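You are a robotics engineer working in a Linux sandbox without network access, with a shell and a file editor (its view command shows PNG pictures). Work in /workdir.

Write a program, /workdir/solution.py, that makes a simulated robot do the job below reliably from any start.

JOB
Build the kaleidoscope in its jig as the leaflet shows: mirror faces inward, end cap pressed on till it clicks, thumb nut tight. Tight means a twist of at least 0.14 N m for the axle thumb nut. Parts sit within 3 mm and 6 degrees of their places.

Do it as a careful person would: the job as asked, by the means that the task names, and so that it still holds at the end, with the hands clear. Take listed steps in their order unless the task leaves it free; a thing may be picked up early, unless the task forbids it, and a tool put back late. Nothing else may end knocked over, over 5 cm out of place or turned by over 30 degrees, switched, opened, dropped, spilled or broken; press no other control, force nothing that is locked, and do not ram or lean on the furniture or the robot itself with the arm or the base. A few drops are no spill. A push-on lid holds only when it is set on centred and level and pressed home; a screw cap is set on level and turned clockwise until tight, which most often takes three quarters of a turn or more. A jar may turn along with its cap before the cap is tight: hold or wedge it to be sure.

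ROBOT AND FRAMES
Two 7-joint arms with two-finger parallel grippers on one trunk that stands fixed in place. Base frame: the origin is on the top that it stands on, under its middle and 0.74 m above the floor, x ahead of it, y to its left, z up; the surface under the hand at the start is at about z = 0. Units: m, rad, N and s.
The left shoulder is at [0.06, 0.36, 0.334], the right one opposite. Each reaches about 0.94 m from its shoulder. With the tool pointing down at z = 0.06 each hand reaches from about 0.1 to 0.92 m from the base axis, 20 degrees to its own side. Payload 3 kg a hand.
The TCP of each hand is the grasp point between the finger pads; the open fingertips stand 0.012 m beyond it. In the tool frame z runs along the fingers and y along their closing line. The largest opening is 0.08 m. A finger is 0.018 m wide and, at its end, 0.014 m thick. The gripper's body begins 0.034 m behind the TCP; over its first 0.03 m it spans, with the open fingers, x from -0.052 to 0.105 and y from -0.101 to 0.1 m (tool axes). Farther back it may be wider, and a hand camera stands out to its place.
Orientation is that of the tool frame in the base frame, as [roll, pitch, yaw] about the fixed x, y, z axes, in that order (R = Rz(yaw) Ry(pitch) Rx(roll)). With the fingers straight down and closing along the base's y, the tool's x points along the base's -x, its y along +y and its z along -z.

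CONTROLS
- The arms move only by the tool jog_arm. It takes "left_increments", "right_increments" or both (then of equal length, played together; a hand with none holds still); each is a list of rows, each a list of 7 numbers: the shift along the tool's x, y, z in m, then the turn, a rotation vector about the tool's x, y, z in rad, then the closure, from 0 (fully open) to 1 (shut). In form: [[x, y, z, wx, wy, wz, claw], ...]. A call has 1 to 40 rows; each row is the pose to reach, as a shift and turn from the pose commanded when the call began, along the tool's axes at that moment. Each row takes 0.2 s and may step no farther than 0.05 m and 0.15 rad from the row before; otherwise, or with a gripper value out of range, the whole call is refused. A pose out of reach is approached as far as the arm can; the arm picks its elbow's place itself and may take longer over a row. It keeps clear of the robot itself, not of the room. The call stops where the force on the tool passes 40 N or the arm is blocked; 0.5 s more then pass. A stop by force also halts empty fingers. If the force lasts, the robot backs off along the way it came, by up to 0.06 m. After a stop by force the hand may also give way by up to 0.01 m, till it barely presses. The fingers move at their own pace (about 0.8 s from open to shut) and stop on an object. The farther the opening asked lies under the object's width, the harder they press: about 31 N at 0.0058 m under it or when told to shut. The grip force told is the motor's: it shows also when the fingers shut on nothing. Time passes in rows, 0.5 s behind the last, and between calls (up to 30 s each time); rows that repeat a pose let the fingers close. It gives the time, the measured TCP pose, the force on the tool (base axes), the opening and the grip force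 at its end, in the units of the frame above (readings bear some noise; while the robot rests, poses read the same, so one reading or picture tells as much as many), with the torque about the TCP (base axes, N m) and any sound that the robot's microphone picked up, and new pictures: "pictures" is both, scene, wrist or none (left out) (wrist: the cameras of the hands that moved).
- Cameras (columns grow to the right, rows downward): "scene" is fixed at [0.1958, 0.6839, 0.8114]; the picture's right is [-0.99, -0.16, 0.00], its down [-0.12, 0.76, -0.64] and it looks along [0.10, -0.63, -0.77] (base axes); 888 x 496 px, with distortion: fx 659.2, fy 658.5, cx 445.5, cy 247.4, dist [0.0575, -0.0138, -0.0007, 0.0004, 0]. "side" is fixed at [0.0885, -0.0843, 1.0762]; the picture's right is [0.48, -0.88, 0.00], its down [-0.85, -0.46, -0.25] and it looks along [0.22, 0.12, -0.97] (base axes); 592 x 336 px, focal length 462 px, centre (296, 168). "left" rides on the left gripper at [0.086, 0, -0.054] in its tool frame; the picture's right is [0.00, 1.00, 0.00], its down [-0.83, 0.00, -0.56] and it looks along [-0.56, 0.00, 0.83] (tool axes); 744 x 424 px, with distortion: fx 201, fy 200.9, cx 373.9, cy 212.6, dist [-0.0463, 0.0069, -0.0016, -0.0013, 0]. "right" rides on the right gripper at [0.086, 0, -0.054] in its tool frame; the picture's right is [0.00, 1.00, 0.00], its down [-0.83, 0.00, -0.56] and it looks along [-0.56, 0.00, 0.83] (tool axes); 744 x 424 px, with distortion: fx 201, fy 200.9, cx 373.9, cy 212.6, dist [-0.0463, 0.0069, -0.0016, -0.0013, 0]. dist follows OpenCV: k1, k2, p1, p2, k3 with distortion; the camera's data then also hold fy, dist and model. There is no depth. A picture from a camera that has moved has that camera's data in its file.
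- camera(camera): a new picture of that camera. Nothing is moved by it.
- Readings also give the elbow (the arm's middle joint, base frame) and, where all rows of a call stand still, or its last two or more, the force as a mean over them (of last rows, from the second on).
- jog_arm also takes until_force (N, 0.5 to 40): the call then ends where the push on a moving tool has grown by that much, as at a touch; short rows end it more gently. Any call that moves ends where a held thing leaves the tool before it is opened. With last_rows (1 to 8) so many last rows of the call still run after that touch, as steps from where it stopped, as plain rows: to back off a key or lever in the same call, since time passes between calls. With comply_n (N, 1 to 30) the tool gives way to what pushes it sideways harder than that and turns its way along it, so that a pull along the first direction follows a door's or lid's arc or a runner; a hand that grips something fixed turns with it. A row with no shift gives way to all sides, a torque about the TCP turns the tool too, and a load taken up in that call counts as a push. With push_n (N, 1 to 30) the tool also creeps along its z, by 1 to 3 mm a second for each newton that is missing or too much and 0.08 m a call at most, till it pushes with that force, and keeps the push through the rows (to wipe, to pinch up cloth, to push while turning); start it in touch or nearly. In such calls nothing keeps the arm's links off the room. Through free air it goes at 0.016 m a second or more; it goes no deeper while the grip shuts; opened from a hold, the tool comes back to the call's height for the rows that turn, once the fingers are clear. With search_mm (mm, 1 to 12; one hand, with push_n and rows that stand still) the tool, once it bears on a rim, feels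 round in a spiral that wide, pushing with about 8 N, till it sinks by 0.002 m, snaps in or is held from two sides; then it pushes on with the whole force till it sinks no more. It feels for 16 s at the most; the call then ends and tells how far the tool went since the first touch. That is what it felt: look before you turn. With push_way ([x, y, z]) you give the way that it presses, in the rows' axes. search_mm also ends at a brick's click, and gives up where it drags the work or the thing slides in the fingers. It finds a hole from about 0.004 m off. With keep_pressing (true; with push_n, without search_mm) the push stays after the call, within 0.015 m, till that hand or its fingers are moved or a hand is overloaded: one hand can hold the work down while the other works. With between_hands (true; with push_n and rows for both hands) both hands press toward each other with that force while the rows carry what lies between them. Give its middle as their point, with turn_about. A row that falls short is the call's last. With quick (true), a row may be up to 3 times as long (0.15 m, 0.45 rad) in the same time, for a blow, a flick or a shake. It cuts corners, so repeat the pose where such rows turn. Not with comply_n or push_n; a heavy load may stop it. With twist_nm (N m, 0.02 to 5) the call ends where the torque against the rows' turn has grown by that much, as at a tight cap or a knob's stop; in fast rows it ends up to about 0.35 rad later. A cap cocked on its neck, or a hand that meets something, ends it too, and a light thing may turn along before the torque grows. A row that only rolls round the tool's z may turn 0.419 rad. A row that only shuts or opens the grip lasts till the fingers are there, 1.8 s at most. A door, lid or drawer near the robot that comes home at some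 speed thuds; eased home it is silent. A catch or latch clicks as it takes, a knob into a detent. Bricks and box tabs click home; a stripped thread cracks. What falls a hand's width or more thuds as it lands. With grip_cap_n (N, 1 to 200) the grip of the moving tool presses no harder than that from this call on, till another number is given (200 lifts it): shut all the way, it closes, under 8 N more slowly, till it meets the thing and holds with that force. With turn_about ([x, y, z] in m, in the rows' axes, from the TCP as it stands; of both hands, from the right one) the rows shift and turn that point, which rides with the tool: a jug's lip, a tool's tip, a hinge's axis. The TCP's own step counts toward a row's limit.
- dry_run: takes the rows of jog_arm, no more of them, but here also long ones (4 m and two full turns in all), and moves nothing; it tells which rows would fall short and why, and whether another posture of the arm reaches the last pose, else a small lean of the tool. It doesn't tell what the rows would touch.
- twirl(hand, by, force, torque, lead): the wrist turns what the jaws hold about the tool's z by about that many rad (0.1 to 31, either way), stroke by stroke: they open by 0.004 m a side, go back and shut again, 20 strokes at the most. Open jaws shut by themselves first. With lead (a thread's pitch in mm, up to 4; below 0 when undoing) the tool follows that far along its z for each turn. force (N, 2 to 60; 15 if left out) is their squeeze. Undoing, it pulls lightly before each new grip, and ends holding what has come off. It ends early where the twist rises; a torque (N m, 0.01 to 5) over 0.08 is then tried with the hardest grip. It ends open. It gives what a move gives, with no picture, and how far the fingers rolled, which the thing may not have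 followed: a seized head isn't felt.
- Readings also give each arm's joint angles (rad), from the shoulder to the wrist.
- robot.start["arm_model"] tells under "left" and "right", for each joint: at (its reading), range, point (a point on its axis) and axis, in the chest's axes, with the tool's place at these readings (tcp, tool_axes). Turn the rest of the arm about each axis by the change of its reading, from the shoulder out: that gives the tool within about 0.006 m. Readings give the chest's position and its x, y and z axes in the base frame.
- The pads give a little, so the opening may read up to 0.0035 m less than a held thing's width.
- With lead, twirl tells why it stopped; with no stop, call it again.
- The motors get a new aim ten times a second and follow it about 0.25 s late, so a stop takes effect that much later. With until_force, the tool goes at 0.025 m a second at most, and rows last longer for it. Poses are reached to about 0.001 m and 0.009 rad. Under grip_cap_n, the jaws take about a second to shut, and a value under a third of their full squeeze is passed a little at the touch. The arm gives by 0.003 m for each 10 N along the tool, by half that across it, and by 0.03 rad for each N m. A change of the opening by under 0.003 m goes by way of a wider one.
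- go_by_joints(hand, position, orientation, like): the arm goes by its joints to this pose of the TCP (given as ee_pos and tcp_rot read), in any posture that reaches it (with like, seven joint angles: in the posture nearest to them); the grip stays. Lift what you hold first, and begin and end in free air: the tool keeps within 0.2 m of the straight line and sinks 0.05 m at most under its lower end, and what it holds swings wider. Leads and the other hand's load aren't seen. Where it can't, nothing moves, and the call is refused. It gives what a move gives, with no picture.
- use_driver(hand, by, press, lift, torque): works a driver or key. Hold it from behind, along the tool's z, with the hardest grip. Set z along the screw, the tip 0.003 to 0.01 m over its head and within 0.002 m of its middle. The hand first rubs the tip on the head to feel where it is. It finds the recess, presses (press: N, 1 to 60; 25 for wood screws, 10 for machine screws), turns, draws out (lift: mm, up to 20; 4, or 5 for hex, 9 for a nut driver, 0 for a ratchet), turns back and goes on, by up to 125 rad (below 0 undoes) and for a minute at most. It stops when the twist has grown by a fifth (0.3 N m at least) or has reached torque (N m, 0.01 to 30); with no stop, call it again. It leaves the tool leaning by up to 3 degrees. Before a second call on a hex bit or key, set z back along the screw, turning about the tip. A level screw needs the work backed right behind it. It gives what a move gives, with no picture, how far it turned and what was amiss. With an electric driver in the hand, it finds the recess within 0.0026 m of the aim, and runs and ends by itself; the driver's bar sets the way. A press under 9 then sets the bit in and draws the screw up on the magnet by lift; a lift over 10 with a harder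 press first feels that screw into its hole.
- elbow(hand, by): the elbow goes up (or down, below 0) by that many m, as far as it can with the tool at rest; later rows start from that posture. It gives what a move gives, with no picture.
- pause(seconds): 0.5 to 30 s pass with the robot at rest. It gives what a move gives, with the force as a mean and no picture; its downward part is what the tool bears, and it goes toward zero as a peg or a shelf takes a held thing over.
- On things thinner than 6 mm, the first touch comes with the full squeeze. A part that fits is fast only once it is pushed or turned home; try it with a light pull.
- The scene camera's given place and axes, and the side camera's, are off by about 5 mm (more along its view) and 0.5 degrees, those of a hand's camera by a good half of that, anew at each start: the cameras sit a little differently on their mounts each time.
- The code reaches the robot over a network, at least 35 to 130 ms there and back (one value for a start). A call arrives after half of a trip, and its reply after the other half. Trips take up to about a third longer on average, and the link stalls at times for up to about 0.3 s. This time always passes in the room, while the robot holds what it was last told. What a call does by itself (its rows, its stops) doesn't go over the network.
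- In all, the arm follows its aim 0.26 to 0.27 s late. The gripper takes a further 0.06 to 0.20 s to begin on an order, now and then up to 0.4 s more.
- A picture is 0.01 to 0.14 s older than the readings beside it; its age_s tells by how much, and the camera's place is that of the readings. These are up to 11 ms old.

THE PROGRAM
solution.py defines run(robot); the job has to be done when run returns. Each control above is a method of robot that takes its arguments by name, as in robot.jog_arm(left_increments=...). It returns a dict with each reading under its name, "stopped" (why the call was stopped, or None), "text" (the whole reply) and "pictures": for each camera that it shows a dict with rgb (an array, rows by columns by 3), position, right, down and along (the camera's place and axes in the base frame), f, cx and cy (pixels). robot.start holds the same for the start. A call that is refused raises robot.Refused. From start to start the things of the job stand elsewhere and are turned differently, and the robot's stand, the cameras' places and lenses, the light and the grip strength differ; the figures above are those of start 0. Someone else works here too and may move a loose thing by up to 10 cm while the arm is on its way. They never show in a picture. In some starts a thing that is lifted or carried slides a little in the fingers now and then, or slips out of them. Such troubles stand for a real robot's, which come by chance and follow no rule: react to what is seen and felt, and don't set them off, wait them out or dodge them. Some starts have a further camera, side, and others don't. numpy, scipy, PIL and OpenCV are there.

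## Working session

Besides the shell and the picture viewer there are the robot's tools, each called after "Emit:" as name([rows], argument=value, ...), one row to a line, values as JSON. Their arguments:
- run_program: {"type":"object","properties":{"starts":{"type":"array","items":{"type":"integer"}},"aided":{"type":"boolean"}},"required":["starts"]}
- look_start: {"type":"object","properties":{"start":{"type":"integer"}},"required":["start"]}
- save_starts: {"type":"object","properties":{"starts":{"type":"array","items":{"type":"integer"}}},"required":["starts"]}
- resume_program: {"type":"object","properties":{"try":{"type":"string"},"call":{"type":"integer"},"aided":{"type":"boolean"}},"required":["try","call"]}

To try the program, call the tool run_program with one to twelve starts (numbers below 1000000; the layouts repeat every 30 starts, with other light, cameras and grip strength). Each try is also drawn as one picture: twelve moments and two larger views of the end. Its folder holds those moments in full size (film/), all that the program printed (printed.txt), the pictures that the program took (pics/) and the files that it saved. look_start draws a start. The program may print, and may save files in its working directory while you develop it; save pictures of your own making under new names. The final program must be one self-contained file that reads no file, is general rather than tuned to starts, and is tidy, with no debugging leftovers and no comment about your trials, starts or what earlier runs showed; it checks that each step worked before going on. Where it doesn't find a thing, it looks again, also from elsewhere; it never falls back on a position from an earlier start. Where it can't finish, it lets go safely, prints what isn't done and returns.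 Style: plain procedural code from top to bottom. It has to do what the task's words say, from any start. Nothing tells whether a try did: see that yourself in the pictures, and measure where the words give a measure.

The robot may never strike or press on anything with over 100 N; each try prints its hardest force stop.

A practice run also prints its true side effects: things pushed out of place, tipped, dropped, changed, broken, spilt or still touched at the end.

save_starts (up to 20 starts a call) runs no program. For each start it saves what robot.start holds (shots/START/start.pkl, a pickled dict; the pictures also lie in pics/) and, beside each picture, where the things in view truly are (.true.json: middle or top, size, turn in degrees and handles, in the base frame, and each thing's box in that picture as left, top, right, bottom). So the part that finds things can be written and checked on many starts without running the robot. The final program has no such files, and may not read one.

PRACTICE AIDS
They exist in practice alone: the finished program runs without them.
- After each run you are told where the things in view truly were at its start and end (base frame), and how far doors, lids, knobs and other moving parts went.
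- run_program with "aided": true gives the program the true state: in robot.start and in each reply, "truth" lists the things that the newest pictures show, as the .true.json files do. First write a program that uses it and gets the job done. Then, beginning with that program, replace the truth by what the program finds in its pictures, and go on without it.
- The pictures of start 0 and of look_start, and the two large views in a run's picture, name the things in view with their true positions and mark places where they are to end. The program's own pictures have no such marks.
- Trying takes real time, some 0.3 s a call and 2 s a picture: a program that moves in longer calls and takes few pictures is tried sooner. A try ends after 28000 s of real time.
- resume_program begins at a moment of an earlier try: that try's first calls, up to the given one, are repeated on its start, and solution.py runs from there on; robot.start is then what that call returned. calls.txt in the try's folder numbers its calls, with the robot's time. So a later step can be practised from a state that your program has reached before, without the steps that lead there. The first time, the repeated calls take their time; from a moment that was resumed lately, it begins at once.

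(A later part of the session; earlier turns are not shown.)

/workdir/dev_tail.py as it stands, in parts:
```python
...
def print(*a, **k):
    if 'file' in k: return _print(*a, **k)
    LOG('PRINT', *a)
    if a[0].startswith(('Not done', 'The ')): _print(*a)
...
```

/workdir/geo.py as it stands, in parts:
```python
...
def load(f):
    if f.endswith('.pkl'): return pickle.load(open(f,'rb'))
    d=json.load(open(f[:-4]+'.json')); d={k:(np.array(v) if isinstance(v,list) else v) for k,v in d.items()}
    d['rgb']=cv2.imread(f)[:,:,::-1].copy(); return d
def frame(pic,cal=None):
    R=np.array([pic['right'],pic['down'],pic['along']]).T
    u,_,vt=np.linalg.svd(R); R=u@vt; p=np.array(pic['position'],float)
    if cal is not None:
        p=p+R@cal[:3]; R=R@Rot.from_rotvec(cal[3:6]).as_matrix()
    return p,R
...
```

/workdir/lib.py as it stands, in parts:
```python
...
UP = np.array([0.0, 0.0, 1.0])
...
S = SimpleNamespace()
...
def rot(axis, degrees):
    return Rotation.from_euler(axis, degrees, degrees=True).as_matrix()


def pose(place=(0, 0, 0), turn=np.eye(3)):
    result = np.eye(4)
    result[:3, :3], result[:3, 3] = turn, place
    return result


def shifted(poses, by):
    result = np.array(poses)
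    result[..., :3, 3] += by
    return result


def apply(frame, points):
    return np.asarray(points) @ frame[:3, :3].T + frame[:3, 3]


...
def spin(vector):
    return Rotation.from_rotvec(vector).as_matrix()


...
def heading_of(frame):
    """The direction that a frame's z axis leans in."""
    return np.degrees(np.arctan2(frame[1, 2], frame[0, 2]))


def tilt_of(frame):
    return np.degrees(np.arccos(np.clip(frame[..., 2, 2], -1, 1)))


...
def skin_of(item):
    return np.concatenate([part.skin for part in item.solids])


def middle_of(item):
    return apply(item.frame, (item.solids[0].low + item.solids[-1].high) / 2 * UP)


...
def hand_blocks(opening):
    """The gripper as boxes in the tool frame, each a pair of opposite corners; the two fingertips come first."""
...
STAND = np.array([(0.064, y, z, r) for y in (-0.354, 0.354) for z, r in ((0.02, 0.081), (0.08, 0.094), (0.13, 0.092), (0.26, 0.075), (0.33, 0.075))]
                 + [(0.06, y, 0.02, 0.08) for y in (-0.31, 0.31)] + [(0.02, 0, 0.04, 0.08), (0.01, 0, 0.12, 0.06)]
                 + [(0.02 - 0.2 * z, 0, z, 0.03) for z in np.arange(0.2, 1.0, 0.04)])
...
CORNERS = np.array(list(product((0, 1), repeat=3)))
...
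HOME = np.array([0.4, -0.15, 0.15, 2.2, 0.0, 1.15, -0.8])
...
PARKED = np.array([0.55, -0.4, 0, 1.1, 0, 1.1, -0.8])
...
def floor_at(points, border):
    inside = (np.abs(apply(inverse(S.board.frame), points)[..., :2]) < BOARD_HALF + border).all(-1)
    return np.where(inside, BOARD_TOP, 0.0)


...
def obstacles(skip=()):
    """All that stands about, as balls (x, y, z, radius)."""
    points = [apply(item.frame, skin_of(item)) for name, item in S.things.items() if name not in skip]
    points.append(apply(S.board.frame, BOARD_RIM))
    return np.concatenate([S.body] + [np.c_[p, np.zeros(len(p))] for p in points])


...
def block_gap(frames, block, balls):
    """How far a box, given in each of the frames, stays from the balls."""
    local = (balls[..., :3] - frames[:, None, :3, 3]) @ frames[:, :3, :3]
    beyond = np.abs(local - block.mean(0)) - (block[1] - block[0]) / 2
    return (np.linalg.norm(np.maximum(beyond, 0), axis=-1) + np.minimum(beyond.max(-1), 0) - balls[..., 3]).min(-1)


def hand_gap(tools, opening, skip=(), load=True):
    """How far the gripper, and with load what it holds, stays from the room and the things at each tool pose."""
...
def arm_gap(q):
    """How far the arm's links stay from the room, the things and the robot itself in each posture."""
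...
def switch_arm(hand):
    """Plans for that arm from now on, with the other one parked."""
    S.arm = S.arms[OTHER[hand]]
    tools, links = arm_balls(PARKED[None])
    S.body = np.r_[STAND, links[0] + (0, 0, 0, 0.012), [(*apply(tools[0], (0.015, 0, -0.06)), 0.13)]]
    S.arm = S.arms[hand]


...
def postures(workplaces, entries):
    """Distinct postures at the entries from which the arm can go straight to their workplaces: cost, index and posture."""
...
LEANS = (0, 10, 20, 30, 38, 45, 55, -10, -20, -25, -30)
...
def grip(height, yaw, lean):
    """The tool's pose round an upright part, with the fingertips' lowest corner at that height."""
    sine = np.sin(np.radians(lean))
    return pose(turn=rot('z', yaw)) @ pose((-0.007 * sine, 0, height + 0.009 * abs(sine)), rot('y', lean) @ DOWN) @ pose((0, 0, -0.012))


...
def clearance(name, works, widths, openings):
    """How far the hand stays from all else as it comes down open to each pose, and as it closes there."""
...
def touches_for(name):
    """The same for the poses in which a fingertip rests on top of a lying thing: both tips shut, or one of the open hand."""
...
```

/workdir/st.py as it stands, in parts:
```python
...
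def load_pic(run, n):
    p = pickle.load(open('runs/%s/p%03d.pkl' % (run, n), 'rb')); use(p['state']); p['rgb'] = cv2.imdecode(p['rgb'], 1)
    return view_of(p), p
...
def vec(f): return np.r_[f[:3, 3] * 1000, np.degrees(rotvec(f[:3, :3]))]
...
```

```bash
cd /workdir; cat > s1.py <<'E'
from st import *
import time
view,p=load_pic('058_start165',8)
item=S.things['nut']; print(vec(item.frame), middle_of(item))
middle, skin = middle_of(item), apply(item.frame, skin_of(item))
for height in (0.0067,0.010,0.0125,0.0135,0.0145):
    ch=list(product(LEANS,range(0,360,10)))
    works = pose((*middle[:2], height), rot('z', heading_of(item.frame))) @ [grip(0, yaw, lean) for lean, yaw in ch]
    across = (skin - middle) @ works[:, :3, 1].T
    works=shifted(works, works[:, :3, 1] * (across.min(0) + across.max(0))[:, None] / 2); w=np.ptp(across,axis=0)
    for extra in (0.012,0.008):
        g=clearance('nut',works,w,w+extra)
        ok=np.flatnonzero(g>0.002)
        print(height,extra,[(ch[i],round(g[i]*1000,1),round(w[i]*1000)) for i in ok])
E
python s1.py
```

```text
[ 148.34 -434.62   12.2   126.86    0.93 -126.86] [ 0.14 -0.43  0.01]
0.0067 0.012 []
0.0067 0.008 []
0.01 0.012 []
0.01 0.008 []
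0.0125 0.012 []
0.0125 0.008 []
0.0135 0.012 []
0.0135 0.008 []
0.0145 0.012 []
0.0145 0.008 []
```

```bash
cd /workdir; cat > s1.py <<'E'
from st import *
import time
view,p=load_pic('058_start165',8)
item=S.things['nut']; print(vec(item.frame), middle_of(item)*1000, vec(S.board.frame))
middle, skin = middle_of(item), apply(item.frame, skin_of(item))
def detail(tool,opening):
    balls=obstacles(('nut',)); out=[]
    for i,b in enumerate(hand_blocks(opening)):
        corners = b[CORNERS, np.arange(3)] @ tool[:3, :3].T + tool[:3, 3]
        h=(corners[:,2]-floor_at(corners,0.002)).min()+(0.003 if i<2 else 0)
        out.append('%d:%.0f/%.0f/%.0f'%(i,h*1000,block_gap(tool[None],b,balls[balls[:,3]==0])[0]*1000,block_gap(tool[None],b,balls[balls[:,3]>0])[0]*1000))
    return ' '.join(out)
for height in (0.0067,0.0135,0.0155):
    ch=list(product(LEANS,range(0,360,10)))
    works = pose((*middle[:2], height), rot('z', heading_of(item.frame))) @ [grip(0, yaw, lean) for lean, yaw in ch]
    across = (skin - middle) @ works[:, :3, 1].T
    works=shifted(works, works[:, :3, 1] * (across.min(0) + across.max(0))[:, None] / 2); w=np.ptp(across,axis=0)
    g=np.array([hand_gap(t[None],o+0.012,('nut',))[0] for t,o in zip(works,w)])
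    for i in np.argsort(-g)[:5]:
        print(height,ch[i],round(g[i]*1000,1),round(w[i]*1000),detail(works[i],w[i]+0.012))
# the pose where it fell short
T=pose(np.array([182.1,-414.7,40.6])/1000,spin(np.radians([-65.01,-110.86,-33.78]))); print(detail(T,0.08))
E
python s1.py; python - <<'E'
import pickle
d=pickle.load(open('/workdir/bound.pkl','rb')); print(type(d),len(d)); print(d[0] if isinstance(d,list) else d.keys())
E
```

```text
[ 148.34 -434.62   12.2   126.86    0.93 -126.86] [ 141.19 -434.73   12.2 ] [ 320.47 -129.17    0.      0.      0.      0.04]
0.0067 (-30, 310) -6.4 23 0:10/24/20 1:-2/1/22 2:23/23/25 3:11/16/26 4:28/13/20 5:48/35/26 6:56/59/-6 7:5/9/108 8:20/29/70
0.0067 (-30, 320) -7.1 25 0:10/21/24 1:-2/-1/19 2:23/20/28 3:11/17/23 4:28/19/19 5:48/34/25 6:56/59/-7 7:-7/0/107 8:20/17/69
0.0067 (-30, 300) -9.0 22 0:10/26/17 1:-2/0/25 2:23/26/21 3:11/16/28 4:28/15/17 5:48/44/23 6:56/59/-9 7:5/15/105 8:20/37/67
0.0067 (55, 110) -9.1 20 0:-2/-1/28 1:10/27/12 2:5/10/36 3:17/25/22 4:11/7/30 5:20/23/47 6:-0/0/69 7:89/92/-9 8:62/65/6
0.0067 (-30, 330) -10.2 26 0:10/17/28 1:-2/-0/15 2:23/17/31 3:11/16/19 4:28/23/15 5:48/35/21 6:56/59/-10 7:-7/-0/104 8:8/11/65
0.0135 (55, 140) -5.2 25 0:4/5/19 1:16/22/24 2:11/17/28 3:23/20/32 4:17/7/37 5:27/14/55 6:-5/-0/73 7:96/99/-3 8:69/72/13
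0.0135 (55, 120) -5.2 22 0:4/6/24 1:16/27/17 2:11/16/32 3:23/26/26 4:17/12/35 5:27/26/53 6:-5/-1/71 7:96/99/-5 8:69/72/11
0.0135 (55, 130) -5.2 23 0:4/5/21 1:16/25/20 2:11/17/30 3:23/23/29 4:17/3/38 5:27/22/55 6:-5/-2/74 7:96/99/-2 8:69/72/14
0.0135 (-30, 310) -5.7 23 0:16/26/20 1:4/5/22 2:30/28/22 3:18/22/23 4:34/20/19 5:55/42/26 6:63/66/-6 7:12/14/106 8:26/34/69
0.0135 (55, 150) -6.4 26 0:4/5/15 1:16/19/27 2:11/17/24 3:23/17/35 4:17/13/33 5:27/12/51 6:-5/1/69 7:108/99/-6 8:69/70/10
0.0155 (55, 140) -3.2 25 0:6/7/18 1:18/23/23 2:13/19/27 3:25/22/31 4:19/8/37 5:29/16/55 6:-3/1/72 7:98/101/-3 8:71/74/14
0.0155 (55, 130) -3.2 23 0:6/7/20 1:18/26/19 2:13/18/29 3:25/24/28 4:19/5/37 5:29/24/56 6:-3/0/73 7:98/101/-2 8:71/74/15
0.0155 (55, 120) -4.8 22 0:6/7/23 1:18/29/16 2:13/18/32 3:25/27/25 4:19/13/35 5:29/28/53 6:-3/0/70 7:98/101/-5 8:71/74/12
0.0155 (-30, 310) -5.4 23 0:18/27/20 1:6/7/22 2:32/29/22 3:20/24/23 4:36/22/19 5:57/44/27 6:65/68/-5 7:14/15/106 8:28/35/69
0.0155 (-30, 320) -6.1 25 0:18/25/24 1:6/7/19 2:32/27/25 3:20/24/20 4:36/26/18 5:57/43/26 6:65/68/-6 7:2/5/105 8:28/24/69
0:17/10/59 1:29/21/11 2:24/10/67 3:36/28/20 4:30/20/32 5:39/38/52 6:7/13/74 7:108/101/9 8:82/76/25
<class 'list'> 832
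('left', array([[-0.79491556, -0.56810346, -0.21299698,  0.18648522],
       [-0.54874581,  0.82295714, -0.147036  , -0.21688296],
       [ 0.25881905,  0.        , -0.96592583,  0.03      ],
       [ 0.        ,  0.        ,  0.        ,  1.        ]]), array([1.11670138, 0.63548039, 0.21745043, 2.08157752, 0.33561259,
       0.37126872, 1.58212587]), np.float64(4.1397970462936257e-07), array([ 0.49 , -0.401,  0.026,  1.107,  0.04 ,  1.094, -0.813]))
```

```bash
cd /workdir; cat > s2.py <<'E'
from st import *
import time
view,p=load_pic('058_start165',8)
item=S.things['nut']
def bodygap(tool,opening):
    return [round(block_gap(tool[None],b,S.body)[0]*1000) for b in hand_blocks(opening)]
choices = [choice for choice in product((0, 0.047, -0.047), [0], LEANS, range(0, 360, 15)) if choice[0] or choice[2] < 35]
g,c,o=touches_for('nut'); W=item.frame@g
for i in np.argsort(c)[:40]:
    if not np.isfinite(c[i]): break
    r=[]
    for h in ('right','left'):
        switch_arm(h); q=S.q; S.q=HOME if h=='right' else PARKED
        ps=postures(W[i:i+1],shifted(W[i:i+1],0.06*UP)); S.q=q
        r.append(('%.2f %s'%(ps[0][0],ps[0][2].round(1))) if ps else '-')
    switch_arm('right')
    print(choices[i],'%.2f'%c[i],bodygap(W[i],o[i]),r)
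E
python s2.py; grep -E '^  [0-9]+ (jog|go_)' runs/058_start135/log.txt | sed -n '30,110p' | cut -c1-170 | grep -B3 -A1 push_n
```

```text
(-0.047, 0, -30, 120) 3.07 [14, 60, 14, 61, 14, 24, 6, 106, 72] ['-', '-']
(0.047, 0, -25, 150) 3.08 [66, 15, 65, 12, 8, 16, 3, 104, 69] ['-', '-']
(0.047, 0, -30, 150) 3.11 [65, 14, 66, 13, 12, 22, 8, 106, 73] ['-', '-']
(0.047, 0, 55, 300) 3.31 [59, 12, 66, 21, 32, 52, 75, 7, 24] ['0.95 [-0.9  0.   0.1  2.9  0.3  1.1  0.1]', '-']
(-0.047, 0, 55, 330) 3.35 [12, 64, 20, 71, 30, 50, 75, 10, 26] ['0.96 [-0.9  0.   0.1  2.9 -0.3  1.1 -0.1]', '-']
(0.047, 0, 55, 270) 3.38 [87, 12, 91, 12, 8, 28, 75, 24, 36] ['1.22 [-1.2 -0.   0.1  3.   0.5  1.1  0.1]', '-']
(-0.047, 0, 55, 0) 3.39 [12, 90, 10, 94, 3, 23, 74, 27, 37] ['1.11 [-0.6 -0.   0.1  3.  -0.5  1.1 -0.1]', '-']
(-0.047, 0, 55, 345) 3.40 [12, 78, 15, 84, 18, 38, 76, 18, 32] ['0.99 [-0.7  0.   0.1  2.9 -0.4  1.1 -0.1]', '-']
  69 jogR t100/110 [ 118.  -477.5   65.2] [ 0.38  0.36 -1.02  2.92  0.16  1.01 -0.36] w79.9 F [-0.3, -0.5, -0.7] 0.03 {'until_force': 4}  
  72 jogR t103/114 [ 118.2 -477.3   41.7] [ 0.27  0.47 -0.85  2.88  0.28  0.95 -0.43] w79.9 F [-0.3, 0.1, -0.5] 0.03 {'until_force': 4}  
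  73 jogR t104/115 [ 118.7 -475.3   38.5] [ 0.25  0.48 -0.83  2.88  0.29  0.94 -0.44] w79.9 F [-1.1, 0.0, 0.5] 0.01 {'until_force': 2} {'right hand out of reach, approach
  74 jogR t106/116 [ 118.1 -490.7   38.3] [ 0.22  0.51 -0.84  2.85  0.27  0.95 -0.46] w79.9 F [0.7, 0.0, 0.7] -0.04 {'push_n': 3, 'until_force': 12}  
  75 jogR t107/118 [ 118.5 -497.    49.9] [ 0.26  0.47 -0.91  2.86  0.22  0.98 -0.45] w79.9 F [0.4, -0.4, 0.4] -0.01 {'until_force': 8}  
--
  91 jogR t132/143 [ 119.3 -483.6   65.6] [-0.54  0.17 -0.27  2.9  -0.23  1.02 -0.08] w79.9 F [-0.5, 0.0, 0.2] -0.04 {'until_force': 4}  
  94 jogR t135/146 [ 119.  -483.8   42. ] [-0.55  0.28 -0.26  2.88 -0.2   0.94 -0.09] w79.9 F [0.3, 0.6, 0.8] 0.0 {'until_force': 4}  
  95 jogR t137/148 [ 118.3 -482.2   38.4] [-0.55  0.29 -0.26  2.88 -0.2   0.93 -0.09] w79.9 F [-0.5, -0.2, 0.1] -0.02 {'until_force': 2}  STOP stopped in row 4 (right han
  96 jogR t138/150 [ 118.1 -498.3   38.3] [-0.56  0.31 -0.28  2.85 -0.22  0.94 -0.1 ] w79.9 F [0.4, 0.7, 0.1] 0.02 {'push_n': 3, 'until_force': 12}  
  97 jogR t140/151 [ 117.4 -504.3   49.7] [-0.56  0.26 -0.3   2.85 -0.24  0.98 -0.11] w79.9 F [0.1, 0.0, -0.1] -0.02 {'until_force': 8}  
--
  108 jogR t159/172 [ 107.4 -483.7   65.8] [-0.94  0.16 -0.06  2.9  -0.18  1.04 -0.03] w79.6 F [0.7, 0.5, -0.1] 0.0 {'until_force': 4}  
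  111 jogR t162/175 [ 109.8 -484.2   42.3] [-0.93  0.27 -0.05  2.87 -0.2   0.96 -0.02] w79.6 F [0.1, -0.7, 0.6] -0.01 {'until_force': 4}  
  112 jogR t163/176 [ 109.5 -481.1   38.5] [-0.93  0.29 -0.05  2.87 -0.2   0.95 -0.01] w79.6 F [0.7, 0.2, 0.0] -0.01 {'until_force': 2}  STOP stopped in row 4 (right hand
  113 jogR t165/179 [ 109.1 -497.5   38.4] [-0.94  0.3  -0.07  2.83 -0.22  0.97 -0.03] w79.6 F [-0.1, -0.6, 0.0] 0.0 {'push_n': 3, 'until_force': 12}  
  114 jogR t166/180 [ 110.1 -504.    50.5] [-0.94  0.25 -0.08  2.83 -0.22  1.02 -0.04] w79.6 F [-0.9, 0.3, -0.8] 0.0 {'until_force': 8}  
--
  125 jogR t185/200 [ 109.8 -490.9   65.7] [-0.89  0.17 -0.1   2.88 -0.19  1.04 -0.04] w80.0 F [0.5, 0.3, 0.1] -0.01 {'until_force': 4}  
  128 jogR t188/204 [ 109.7 -491.2   42.1] [-0.88  0.28 -0.1   2.85 -0.2   0.96 -0.03] w80.0 F [0.4, -0.3, 0.4] 0.03 {'until_force': 4}  
  129 jogR t190/206 [ 110.1 -489.1   38.5] [-0.88  0.29 -0.1   2.85 -0.2   0.95 -0.03] w80.0 F [-0.2, -0.1, 1.0] 0.01 {'until_force': 2}  STOP stopped in row 4 (right han
  130 jogR t191/208 [ 110.2 -505.4   38.7] [-0.89  0.3  -0.12  2.82 -0.21  0.98 -0.05] w80.0 F [0.6, -0.6, 2.3] -0.04 {'push_n': 3, 'until_force': 12}  
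  131 jogR t192/209 [ 110.4 -511.2   50.4] [-0.89  0.26 -0.13  2.81 -0.22  1.02 -0.05] w80.0 F [0.2, -0.3, -0.1] -0.03 {'until_force': 8}  
```

```bash
cd /workdir; cat > s3.py <<'E'
from st import *
view,p=load_pic('058_start165',8)
d=pickle.load(open('bound.pkl','rb'))
rows=[]
for h,T,q,miss,oq in d:
    g=[block_gap(T[None],b,STAND)[0] for b in hand_blocks(0.024)]
    switch_arm(h); ag=arm_gap(q[None])[0]
    rows.append((np.argmin(g),min(g)*1000,ag*1000,T[2,3]*1000,miss,g[7]*1000, 180-tilt_of(T)))
rows=np.array(rows)
for b in range(9):
    m=(rows[:,0]==b)&(rows[:,2]>10)&(rows[:,1]<40)
    if m.sum(): print(b,m.sum(),np.percentile(rows[m,1],[0,10,25,50,75,90,100]))
m=(rows[:,0]==7)&(rows[:,2]>10)&(rows[:,1]<40)
print(rows[m][np.argsort(rows[m,3])][:,[1,2,3,6]].round(0)[:60].T)
E
python s3.py
```

```text
0 32 [-14.43  -5.01   2.05   8.69  15.9   19.98  25.87]
1 31 [-25.55 -13.37  -1.88   4.14   8.59  17.53  24.91]
3 1 [-17.36 -17.36 -17.36 -17.36 -17.36 -17.36 -17.36]
4 249 [-54.39 -14.98  -5.66  -1.08   2.42   7.14  37.85]
5 43 [-10.16  -4.64  -3.68  -2.08  -0.9    4.06  18.13]
6 68 [-17.69  -8.68  -1.01   0.13   1.93   3.57  34.64]
7 81 [-25.18  -9.63  -8.53  -7.1   -4.78  -2.3    8.46]
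8 61 [-25.62  -7.72  -6.8   -4.55  -1.95  -0.59  32.15]
[[ -6.  -4.  -7.  -8.  -4.  -4.  -5.  -8.  -2.  -9.  -7.  -8.  -9.  -6.  -6.  -4.  -4. -10.  -8. -11.  -4.  -8. -25.  -8.  -6. -10.  -9.  -7.  -6. -10.  -8.  -9.  -9.  -4.  -9.  -8.  -8.  -4.  -6.  -6. -18.  -6.  -8.
   -6.  -9.  -9.  -7.  -3.  -8.   8.  -9.  -9.  -3.  -5.  -8.  -9.  -5. -12.  -6.  -6.]
 [ 40.  12.  37.  42.  30.  49.  32.  22.  24.  28.  45.  32.  18.  32.  32.  42.  32.  33.  31.  38.  32.  50.  30.  45.  42.  32.  12.  43.  32.  32.  12.  33.  19.  12.  34.  31.  21.  12.  20.  42.  31.  32.  42.
   53.  32.  12.  13.  48.  12.  35.  12.  12.  45.  30.  12.  32.  19.  41.  32.  25.]
 [ 10.  10.  10.  10.  10.  10.  10.  10.  10.  10.  10.  10.  10.  10.  10.  10.  10.  10.  10.  10.  10.  10.  10.  10.  10.  10.  10.  10.  10.  10.  10.  10.  10.  10.  10.  10.  10.  10.  10.  10.  10.  10.  10.
   10.  10.  10.  10.  10.  10.  10.  10.  10.  10.  10.  10.  30.  30.  30.  30.  30.]
 [ 20.  45.  20.  20.  20.   0.  30.  20.  20.  30.  20.  30.  30.  30.  30.  20.  30.  20.  15.  30.  30.  15.   0.  15.  20.  30.  45.  15.  30.  30.  45.  30.  30.  45.  30.  30.  20.  45.  20.   0.   0.  30.  20.
   15.  30.  45.  20.  20.  45.  20.  45.  45.  15.  30.  45.  45.  45.   0.  45.  45.]]
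```

```bash
cd /workdir; cat > s3.py <<'E'
from st import *
view,p=load_pic('058_start165',8)
d=pickle.load(open('bound.pkl','rb'))
rows=[]
for h,T,q,miss,oq in d:
    bl=hand_blocks(0.024)
    g=[block_gap(T[None],b,STAND)[0] for b in bl]
    switch_arm(h); ag=arm_gap(q[None])[0]
    k=np.argmin(g)
    if k<2 and ag>0.008:
        c=apply(T,bl[k].mean(0)); b=np.degrees(np.arctan2(c[1]+.36,c[0]-.06))
        rows.append((b,np.hypot(c[1]+.36,c[0]-.06)*1000,c[2]*1000,min(g)*1000,sorted(g[4:])[0]*1000,ag*1000,180-tilt_of(T),h=='left'))
rows=np.array(rows); print(rows[np.argsort(rows[:,0])].round(0).astype(int))
E
python s3.py
```

```text
[[-38 112  59   6  31  36  60   0]
 [-33 110 149   7  20  49  60   0]
 [-32 105  99   0  25  64  60   0]
 [-31 104  99  -1  25  76  60   0]
 [-24 107 149   2  31  77  45   0]
 [ -5 133 149  26  32  78  60   0]
 [  3 118  99   8  34  76  60   0]
 [  4 213 149 103 109  80  45   0]
 [  9 155 148  44  54  78  30   0]
 [ 10 127 148  16  29  19  30   1]
 [ 11 130  99  19  35  35  60   0]
 [ 15 127  99  15  39  43  60   0]
 [ 19 131 148  20  27  35  30   1]
 [ 19 129  59  16  37  36  60   1]
 [ 21 118 149   8  49  62  60   1]
 [ 22 118 148   8  23  23  30   1]
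 [ 22 126  99  13  17  55  45   1]
 [ 23 129  99  15  28  51  45   1]
 [ 23 136 149  25  30  17  45   0]
 [ 26 121  59   8  16  36  60   0]
 [ 27 134  99  20  24  47  45   1]
 [ 31 133  99  20  33  65  60   0]
 [ 31 110 148  -1  14  21  30   1]
 [ 31 112   9   2   4  12  45   0]
 [ 32 122  59   9  17  34  60   0]
 [ 32 116  59   5  10  34  45   1]
 [ 33 108   9  -2  -1  12  45   1]
 [ 34 115  59   3  11  23  60   0]
 [ 40 122  29   4  15  32  45   0]
 [ 40 113 149   3  16  38  60   1]
 [ 41 115 148   5  20  21  30   1]
 [ 44 136 149  24  33  69  45   0]
 [ 45 129  59  14  22  29  45   1]
 [ 45 132  99  18  25  39  45   1]
 [ 46 121  29  -2   9  32  45   1]
 [ 47 135  59  20  24  36  60   0]
 [ 49 122 149  10  40  56  45   0]
 [ 53 114  99   2  29  21  60   1]
 [ 55 124  29  -5  17  24  45   0]
 [ 57 133  59  11  27  36  60   0]
 [ 57 116 148   5  10  26  20   1]
 [ 58 136 149  25  36  30  60   1]
 [ 58 134  99  20  32  38  60   0]
 [ 59 131  59   6  24  34  45   1]
 [ 61 115  99   2  15  43  45   1]
 [ 62 113   9 -19   0  12  45   1]
 [ 63 136  59   8  10  28  45   0]
 [ 63 116  59  -8   6  44  45   1]
 [ 64 116  99   4  34  62  60   1]
 [ 64 122  59  -1  11  11  60   1]
 [ 65 112   9 -22  -1  12  45   1]
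 [ 65 129 149  17  47  55  60   0]
 [ 67 124  29 -13   6  32  45   1]
 [ 68 116  59  -8   7  29  60   1]
 [ 68 120 149   9  49  93  60   1]
 [ 69 129   8  -8  -1  32  30   1]
 [ 70 131  99  17  38  57  60   0]
 [ 71 119  59  -7  30  36  60   0]
 [ 72 133  59   1   4  50  45   1]
 [ 73 114  29 -26   2  32  45   1]
 [ 73 127  59  -2  21  36  60   0]
 [ 75 129  99  15  38  76  60   1]
 [ 75 134  59   3  28  36  60   1]
 [ 76 128  29 -14  16  32  45   0]
 [ 78 135  59   1  10  22  45   0]]
```

```bash
cd /workdir; for d in runs/0{3[2-9],4[0-9],5[0-7]}_*; do f=$d/log.txt; [ -f $f ] || f=$d/printed.txt; s=$(grep -E 'slipped out|leaves|left the' $f | grep -v '^  ' | sed 's/PRINT //; s/:.*//' | tr '\n' ','); n=$(wc -l < $d/calls.txt); echo "$(basename $d) $n $s"; done | awk '{ if (NF>2) print; else c[substr($1,1,3)]++ } END {for (k in c) printf "%s:%d ", k, c[k]}'
```

```text
032_start10 110 mirror 3,
032_start11 369 green wheel,
032_start13 297 red wheel,
032_start6 160 cap,
037_start6 201 red wheel,
040_start45 434 cap,cap,red wheel,
040_start58 241 cap,
040_start62 1004 cap,room for the wheels,
043_start0 335 mirror 1,mirror 2,mirror 3,
043_start1 337 mirror 1,mirror 2,mirror 3,
043_start10 426 mirror 1,mirror 2,mirror 3,
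043_start11 214 mirror 1,mirror 2,mirror 3,
043_start12 439 mirror 1,mirror 2,mirror 3,
043_start13 580 mirror 1,mirror 2,mirror 3,
043_start2 429 mirror 1,mirror 2,mirror 3,mirror 3,
043_start4 240 mirror 1,mirror 2,mirror 3,
043_start5 231 mirror 1,mirror 2,mirror 3,
043_start6 290 mirror 1,mirror 2,mirror 3,
043_start7 389 mirror 1,mirror 2,mirror 3,
043_start8 220 mirror 1,mirror 2,mirror 3,
050_start100 827 cap,red wheel,spacer,green wheel,nut,nut,nut,
050_start101 509 cap,red wheel,spacer,green wheel,nut,
050_start102 1137 cap,red wheel,spacer,green wheel,nut,
050_start103 675 cap,red wheel,spacer,green wheel,nut,
050_start104 1044 cap,room for the wheels,red wheel,spacer,nut,nut,
050_start106 669 cap,cap,red wheel,spacer,green wheel,nut,
050_start107 740 cap,red wheel,spacer,green wheel,green wheel,nut,
050_start108 942 cap,red wheel,spacer,spacer,green wheel,nut,
050_start109 587 cap,red wheel,spacer,green wheel,nut,
050_start110 894 cap,red wheel,spacer,spacer,green wheel,nut,
050_start111 976 cap,room for the wheels,room for the wheels,red wheel,spacer,green wheel,
050_start112 840 cap,cap,red wheel,spacer,green wheel,nut,
052_start123 427 cap,cap,
052_start124 405 green wheel,
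052_start131 389 cap,green wheel,
054_start138 420 nut,nut,
057_start150 396 cap,
057_start170 423 cap,cap,cap,
040:9 041:1 032:8 051:1 042:2 033:1 052:9 034:2 053:1 044:4 035:1 054:11 045:1 036:8 055:1 046:2 037:8 056:1 047:2 038:1 057:10 048:1 039:1 049:1 
```

```bash
cd /workdir; sed -n '/STEP cap/,/STEP room/p' runs/052_start123/log.txt | cut -c1-230
```

```text
=== STEP cap after call 118
> pick cap
    effort cap grips_for right 2.27
    effort cap grips_for left 1.44
> park
  119 go_R t188/426 [ 363.6 -119.1  243.9] [-0.24 -0.6   1.06  2.65  0.23  0.89  1.61] w41.6 F [-0.9, -0.7, 0.0] 0.03   
  120 go_R t190/429 [412.9  17.4 522.1] [ 0.03 -0.53  0.7   2.13  0.14  0.96  0.82] w41.6 F [0.1, 0.0, -0.1] 0.01   
  121 go_R t192/431 [407.2 -15.7 819.1] [ 0.29 -0.47  0.35  1.62  0.08  1.03  0.  ] w41.6 F [0.4, 0.7, 0.1] 0.01   
  122 go_R t194/434 [ 365.7 -172.5 1042.9] [ 0.54 -0.4   0.    1.1   0.01  1.1  -0.81] w41.6 F [0.4, 0.5, 0.0] -0.02   
  123 go_L t196/438 [390.2  54.5 246.9] [ 0.67  0.16  0.14  2.06 -0.15  1.5  -0.18] w80.1 F [-0.1, -0.7, 0.0] -0.01   
  125 PIC 17 drift [ 0.3  0.1 -0.1]
  126 go_L t200/444 [ 372.4 -174.2  216.7] [ 1.03  0.69  0.13  1.33 -0.31  1.68 -0.36] w80.1 F [0.0, -0.5, -0.2] 0.03   
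  128 PIC 18 drift [0.2 0.2 0.2]
  129 go_L t203/452 [397.4 -89.2 270.1] [ 0.87  0.19  0.14  1.97 -0.34  1.16 -1.18] w80.1 F [0.6, 0.2, 0.6] -0.01   
  130 go_L t205/456 [367.5  30.2 280.3] [ 0.73 -0.31  0.15  2.62 -0.38  0.64 -1.99] w80.1 F [0.1, 0.1, -0.1] -0.02   
  132 PIC 19 drift [ 0.1 -0.3 -0.2]
  133 go_L t208/462 [ 345.8 -264.   280.1] [ 1.06  0.34  0.15  1.86 -0.7   0.71 -1.81] w80.1 F [0.0, 0.0, -0.6] 0.0   
  135 PIC 20 drift [ 0.   0.1 -0.1]
  136 go_L t211/467 [ 369.7 -129.7  266.2] [ 0.79  0.16  0.22  2.04 -0.04  0.94 -2.11] w80.1 F [-0.4, 0.4, -0.1] 0.02   
  138 PIC 21 drift [ 0.1 -0.1 -0.1]
    fit board 1.00 1975 moved [0. 0. 0. 0. 0. 0.] at [ 370.19 -130.23   -0.  ] mount [-1.21  3.2  -2.67  0.06  0.15 -0.04]
    fit board 0.92 2544 moved [0. 0. 0. 0. 0. 0.] at [ 370.19 -130.23   -0.  ] mount [-1.32  3.09 -2.98  0.04  0.15 -0.04]
  139 jogL t218/483 [ 369.8 -129.8  266.1] [ 0.79  0.17  0.22  2.04 -0.04  0.94 -2.11] w37.9 F [0.5, -0.5, 0.2] -0.02   
  140 go_L t221/487 [ 417.6 -151.7  237.8] [ 0.76  0.38  0.21  1.78 -0.01  1.08 -1.23] w37.9 F [-0.4, 0.4, -0.2] 0.0   
  141 go_L t223/489 [ 462.9 -162.7  200.8] [ 0.73  0.6   0.18  1.53  0.03  1.22 -0.35] w37.9 F [-0.1, 0.7, 0.1] 0.0   
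  142 go_L t225/491 [ 503.4 -160.6  154.8] [0.7  0.82 0.17 1.27 0.06 1.36 0.53] w37.9 F [-0.6, -0.4, -0.1] 0.01   
  143 go_L t226/492 [ 503.4 -160.9  105.7] [0.7  0.89 0.16 1.28 0.06 1.28 0.52] w37.9 F [1.1, -0.6, 0.2] 0.01   
  145 PIC 22 drift [-0.2  0.6 -0.5]
    fit cap 0.97 143 moved [-0.45  0.4   0.    0.    0.   -0.42] at [ 500.97 -160.01   12.  ] 
  146 go_L t228/497 [ 503.3 -159.2  105. ] [0.7  0.76 0.12 1.53 0.29 1.   1.02] w37.9 F [-0.8, 0.2, 0.6] -0.02   
  148 PIC 23 drift [ 0.  -0.1  0. ]
  149 go_L t231/502 [ 502.7 -161.1  104.7] [0.7  0.89 0.17 1.28 0.05 1.28 0.52] w37.9 F [0.5, 0.5, -0.8] 0.0   
    fit cap 0.94 286 moved [ 0.13 -0.01  0.    0.    0.   -0.12] at [ 501.1  -159.99   12.  ] 
    best_pose 0.94 tilt 0
  150 jogL t234/508 [ 502.  -160.4   72.8] [0.7  0.94 0.17 1.28 0.04 1.24 0.51] w37.9 F [0.0, -0.1, -1.0] 0.0 {'until_force': 4}  
  152 PIC 24 drift [0.  0.  0.1]
    fit cap 0.98 177 moved [ 0.02 -0.05  0.    0.    0.    0.1 ] at [ 501.12 -160.03   12.  ] 
  153 jogL t237/513 [ 502.2 -160.3   45.2] [0.71 0.99 0.16 1.26 0.04 1.2  0.51] w37.9 F [-0.2, -0.1, -0.5] 0.0 {'until_force': 4}  
  154 jogL t239/518 [ 502.2 -160.3   45.1] [0.71 0.99 0.16 1.26 0.04 1.2  0.51] w25.2 F [0.1, 0.1, -0.8] 0.0   
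  155 jogL t242/522 [ 502.3 -159.9   74.7] [0.7  0.93 0.17 1.28 0.04 1.24 0.51] w0.1 F [0.0, -0.4, -0.7] 0.0 {'until_force': 10}  STOP stopped in row 8 (left hand): the held thing left the tool
PRINT cap: the part has slipped out of the fingers
> get_clear
  156 jogL t243/523 [ 502.4 -160.1   75.1] [0.7  0.93 0.17 1.28 0.04 1.24 0.51] w0.1 F [0.1, 0.7, 0.6] -0.02   
  157 jogL t245/526 [ 502.4 -160.1   75.1] [0.7  0.93 0.17 1.28 0.04 1.24 0.51] w40.0 F [0.4, -0.5, 0.0] 0.0   
> pick cap
> locate cap
  158 go_L t246/528 [ 502.3 -160.   123.4] [0.7  0.85 0.18 1.29 0.05 1.31 0.52] w40.0 F [-0.9, 0.8, 0.7] -0.01   
  159 go_L t248/531 [391.   54.  296.9] [ 0.67  0.11  0.14  1.99 -0.14  1.62 -0.2 ] w40.0 F [0.5, -1.0, -0.1] 0.02   
  160 go_L t249/533 [390.8  54.  247.1] [ 0.66  0.17  0.15  2.05 -0.15  1.51 -0.18] w40.0 F [0.4, 0.2, 0.2] 0.01   
  162 PIC 25 drift [-0.1  0.1  0.2]
    find cap False 0.00 0 
  163 go_L t253/541 [ 372.9 -174.2  267.3] [ 1.01  0.66  0.17  1.26 -0.33  1.79 -0.38] w40.0 F [-1.1, 0.5, -0.1] 0.01   
  164 go_L t254/542 [ 373.5 -174.5  217.2] [ 1.03  0.69  0.13  1.32 -0.31  1.69 -0.36] w40.0 F [0.4, -0.6, 0.5] -0.03   
  166 PIC 26 drift [-0.1  0.1 -0.1]
    find cap True 0.91 0 (array([ 499.74, -160.86,   12.  ]), 0)
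    effort cap grips_for left 1.38
    effort cap grips_for right 1.49
  167 jogL t263/568 [ 373.4 -174.4  217.1] [ 1.03  0.69  0.13  1.32 -0.31  1.68 -0.36] w37.9 F [-0.4, 0.5, -0.4] -0.02   
  168 go_L t266/572 [ 501.7 -161.2  155.3] [0.71 0.81 0.16 1.28 0.06 1.36 0.52] w37.9 F [-0.3, 0.8, 0.3] -0.01   
  169 go_L t267/573 [ 501.6 -161.3  105.6] [0.71 0.88 0.16 1.29 0.06 1.28 0.52] w37.9 F [-0.6, -0.1, 0.0] -0.01   
  171 PIC 27 drift [-0.1  0.2 -0.5]
    fit cap 0.99 143 moved [-0.19  0.82  0.    0.    0.   -0.25] at [ 499.36 -160.11   12.  ] 
  172 go_L t270/578 [ 501.1 -160.4  105.1] [0.7  0.76 0.12 1.54 0.29 0.99 1.02] w37.9 F [-0.6, 0.5, -0.2] -0.02   
  174 PIC 28 drift [ 0.   0.  -0.2]
  175 go_L t272/583 [ 501.  -161.2  104.7] [0.7  0.88 0.17 1.3  0.05 1.27 0.51] w37.9 F [-0.4, 0.0, 0.4] 0.04   
    fit cap 0.97 286 moved [-0.05 -0.03  0.    0.    0.   -0.12] at [ 499.33 -160.15   12.  ] 
    best_pose 0.96 tilt 0
  176 jogL t275/586 [ 500.3 -160.6   72.6] [0.71 0.93 0.17 1.29 0.04 1.23 0.5 ] w37.9 F [0.1, 0.2, 1.0] 0.04 {'until_force': 4}  
  178 PIC 29 drift [0. 0. 0.]
    fit cap 0.98 180 moved [-0.15  0.03  0.    0.    0.    0.08] at [ 499.17 -160.16   12.  ] 
  179 jogL t278/592 [ 501.  -160.6   45.2] [0.71 0.98 0.16 1.28 0.04 1.19 0.5 ] w37.9 F [0.1, 0.9, -0.7] 0.0 {'until_force': 4}  
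  180 jogL t280/597 [ 500.8 -160.5   44.9] [0.71 0.98 0.16 1.28 0.04 1.19 0.5 ] w25.0 F [0.4, 0.4, -0.2] 0.02   
  181 jogL t282/601 [ 500.4 -160.8   81.2] [0.7  0.92 0.17 1.3  0.04 1.24 0.51] w0.1 F [-0.2, -0.7, 0.2] 0.02 {'until_force': 10}  STOP stopped in row 10 (left hand): the held thing left the tool
PRINT cap: the part has slipped out of the fingers
> get_clear
  182 jogL t284/602 [ 500.4 -160.8   81.2] [0.7  0.92 0.17 1.3  0.04 1.24 0.51] w0.1 F [-0.3, 0.0, -0.9] -0.03   
  183 jogL t286/604 [ 500.4 -160.8   81.1] [0.7  0.92 0.17 1.3  0.04 1.24 0.51] w39.8 F [-0.7, -0.6, 0.2] -0.01   
> pick cap
> locate cap
  184 go_L t287/606 [ 501.3 -160.7  131.2] [0.7  0.84 0.17 1.3  0.05 1.31 0.52] w39.8 F [0.0, -0.2, 0.5] 0.02   
  185 go_L t289/608 [390.2  54.  247.5] [ 0.63  0.16  0.18  2.06 -0.15  1.51 -0.17] w39.8 F [0.0, 0.1, 0.0] 0.01   
  187 PIC 30 drift [-0.1 -0.1 -0.2]
    find cap False 0.33 0 
  188 go_L t294/617 [ 372.7 -174.2  267.1] [ 1.02  0.66  0.16  1.26 -0.32  1.79 -0.38] w39.8 F [0.1, -0.6, -0.4] 0.01   
  189 go_L t294/619 [ 373.6 -174.5  217. ] [ 1.03  0.7   0.13  1.32 -0.31  1.69 -0.36] w39.8 F [0.1, -0.5, 0.5] -0.04   
  191 PIC 31 drift [-0.2  0.   0.1]
    find cap True 0.90 0 (array([ 498.19, -160.61,   12.  ]), 0)
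    effort cap grips_for left 1.41
    effort cap grips_for right 1.49
  192 jogL t304/648 [ 373.4 -174.5  216.9] [ 1.03  0.69  0.13  1.32 -0.31  1.68 -0.36] w38.6 F [-0.5, 0.3, -0.2] 0.01   
  193 go_L t306/652 [ 499.4 -161.8  155.3] [0.73 0.83 0.15 1.24 0.02 1.4  0.38] w38.6 F [0.0, 0.1, -0.2] 0.0   
  194 go_L t307/653 [ 500.1 -161.5  105.9] [0.73 0.9  0.15 1.25 0.01 1.32 0.37] w38.6 F [0.5, -0.9, 0.1] 0.04   
  196 PIC 32 drift [-0.2  0.2 -0.3]
    fit cap 0.99 142 moved [-0.29  0.32  0.    0.    0.    0.05] at [ 497.84 -160.36   12.  ] 
  197 go_L t310/657 [ 499.6 -160.1  105.7] [0.72 0.79 0.11 1.48 0.25 1.07 0.89] w38.6 F [0.0, -0.3, -0.7] -0.01   
  199 PIC 33 drift [-0.3 -0.1 -0.3]
  200 go_L t313/663 [ 499.4 -161.1  105.1] [0.73 0.9  0.16 1.25 0.   1.32 0.37] w38.6 F [-0.1, 0.8, -0.7] -0.01   
    fit cap 0.92 284 moved [-0.02  0.19  0.    0.    0.   -0.2 ] at [ 497.78 -160.18   12.  ] 
    best_pose 0.91 tilt 0
  201 jogL t316/667 [ 499.6 -160.1   73. ] [ 0.73  0.95  0.15  1.25 -0.    1.28  0.37] w38.6 F [-0.1, 0.6, -0.7] -0.02 {'until_force': 4}  
  203 PIC 34 drift [-0.1 -0.1  0.1]
    fit cap 0.97 180 moved [0.29 0.   0.   0.   0.   0.27] at [ 498.05 -160.11   12.  ] 
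  204 jogL t319/672 [ 499.5 -161.3   44.5] [ 0.74  1.    0.15  1.23 -0.01  1.24  0.37] w38.6 F [-0.2, -0.7, 0.1] -0.01 {'until_force': 4}  
  205 jogL t321/678 [ 499.6 -161.3   44.6] [ 0.74  1.    0.15  1.23 -0.01  1.24  0.37] w24.5 F [0.2, 0.1, 0.4] -0.01   
  206 jogL t324/684 [ 500.6 -160.5  104.7] [0.73 0.9  0.16 1.25 0.   1.32 0.38] w24.5 F [0.0, -0.6, -0.8] 0.03 {'until_force': 10}  
> carry_to_seat cap 0.09
  207 go_L t326/688 [ 500.4 -160.3  153.8] [0.72 0.83 0.16 1.24 0.01 1.4  0.38] w24.5 F [-0.1, 0.2, -0.3] 0.02   
  208 go_L t328/692 [ 441.1 -159.9  260.1] [ 0.83  0.45  0.17  1.61 -0.2   1.25 -0.55] w24.5 F [-0.5, 0.8, -0.8] 0.01   
  209 go_L t330/697 [ 368.2 -130.5  344.2] [ 0.87  0.07  0.24  1.98 -0.41  1.09 -1.49] w24.5 F [-0.5, -0.3, -0.5] -0.02   
  210 go_L t331/699 [ 367.7 -130.5  294.2] [ 0.86  0.12  0.24  2.05 -0.46  0.99 -1.43] w24.5 F [-0.1, 0.7, -0.1] 0.02   
  211 go_L t332/701 [ 368.5 -130.7  244.8] [ 0.86  0.19  0.24  2.09 -0.51  0.89 -1.37] w24.5 F [-0.8, 0.9, -0.4] 0.03   
> line_up 0.04
  213 PIC 35 drift [ 0.   0.  -0.3]
      truth brass end cap [0.362, -0.13, 0.224] -90.0 0 [0.212, 0.236]
    fit cap 0.89 176 moved [ 0.73 -0.4  -0.46 -0.86 -0.62  0.02] at [ 369.51 -130.46  211.43] 
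    fit cap 0.90 175 moved [ 0.97 -0.55 -0.95 -0.77 -0.69  0.07] at [ 369.26 -130.6   210.95] 
    fit cap 0.89 175 moved [ 1.   -0.57  2.47 -0.71 -0.7   0.12] at [ 369.24 -130.61  210.87] 
    fit cap 0.69 160 moved [ 0.51 -2.22  1.4  -0.81  3.08 -0.74] at [ 368.05 -129.35  206.31] 
    fit cap 0.90 175 moved [ 1.04 -0.55 -1.04 -0.64 -0.78  0.1 ] at [ 369.23 -130.65  210.86] 
  214 jogL t336/709 [ 368.2 -130.   195.4] [ 0.93  0.26  0.15  2.13 -0.58  0.78 -1.29] w24.5 F [0.3, 0.0, -1.2] 0.0 {'until_force': 3}  
> line_up 0.02
  216 PIC 36 drift [0.1 0.  0.1]
      truth brass end cap [0.362, -0.129, 0.175] -90.0 1 [0.162, 0.187]
    fit cap 0.89 165 moved [ 0.05 -0.02 -0.32  0.36  0.08 -0.02] at [ 369.88 -129.93  162.14] 
    fit cap 0.89 164 moved [ 0.18 -0.14 -0.67  0.39  0.1   0.03] at [ 369.72 -129.99  161.79] 
    fit cap 0.89 165 moved [ 0.29 -0.16  2.69  0.47  0.07  0.09] at [ 369.65 -130.05  161.65] 
    fit cap 0.75 164 moved [ 1.24 -0.14  5.42  0.47 -6.8   1.73] at [ 369.2  -130.87  160.88] 
    fit cap 0.90 164 moved [ 0.16 -0.17 -0.66  0.34  0.26 -0.01] at [ 369.7  -129.95  161.8 ] 
  217 jogL t339/715 [ 369.3 -130.5  175.9] [ 0.93  0.3   0.15  2.12 -0.6   0.76 -1.27] w24.5 F [-0.2, 0.1, -1.5] -0.01 {'until_force': 3}  
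  218 go_L t340/717 [ 368.4 -129.8  175.6] [ 0.93  0.3   0.15  2.12 -0.6   0.76 -1.27] w24.5 F [0.1, -0.7, -0.8] 0.0   
  219 go_L t340/718 [ 368.5 -129.8  175.6] [ 0.93  0.3   0.15  2.12 -0.6   0.76 -1.27] w24.5 F [-0.9, 1.2, -1.1] 0.02   
  220 jogL t343/726 [ 369.2 -130.8  156.2] [ 0.93  0.34  0.14  2.12 -0.63  0.73 -1.24] w24.5 F [-0.4, 0.4, 0.2] -0.01 {'until_force': 3}  STOP stopped in row 12 (left hand): touch
  221 jogL t345/731 [ 369.1 -130.9  154.4] [ 0.93  0.35  0.14  2.12 -0.63  0.73 -1.24] w24.5 F [-0.9, 0.7, -1.7] 0.0 {'until_force': 14} {'heard': 'snap'} STOP stopped in row 6 (left hand): touch
  222 jogL t347/736 [ 369.8 -131.7  155.2] [ 0.93  0.35  0.14  2.11 -0.63  0.73 -1.24] w35.8 F [-0.3, 0.3, 0.3] 0.02   
  223 jogL t350/739 [ 370.3 -130.7  199.4] [ 0.92  0.26  0.17  2.11 -0.57  0.81 -1.31] w35.8 F [-0.6, 0.2, -0.1] -0.02 {'until_force': 12}  
> seen_in_seat cap
  225 PIC 37 drift [-0.1 -0.1 -0.1]
    fit cap 0.66 105 moved [ 0.22  0.74  1.1   0.    0.   -0.  ] at [ 370.62 -130.35  123.1 ] 
=== STEP room for the wheels after call 225
```

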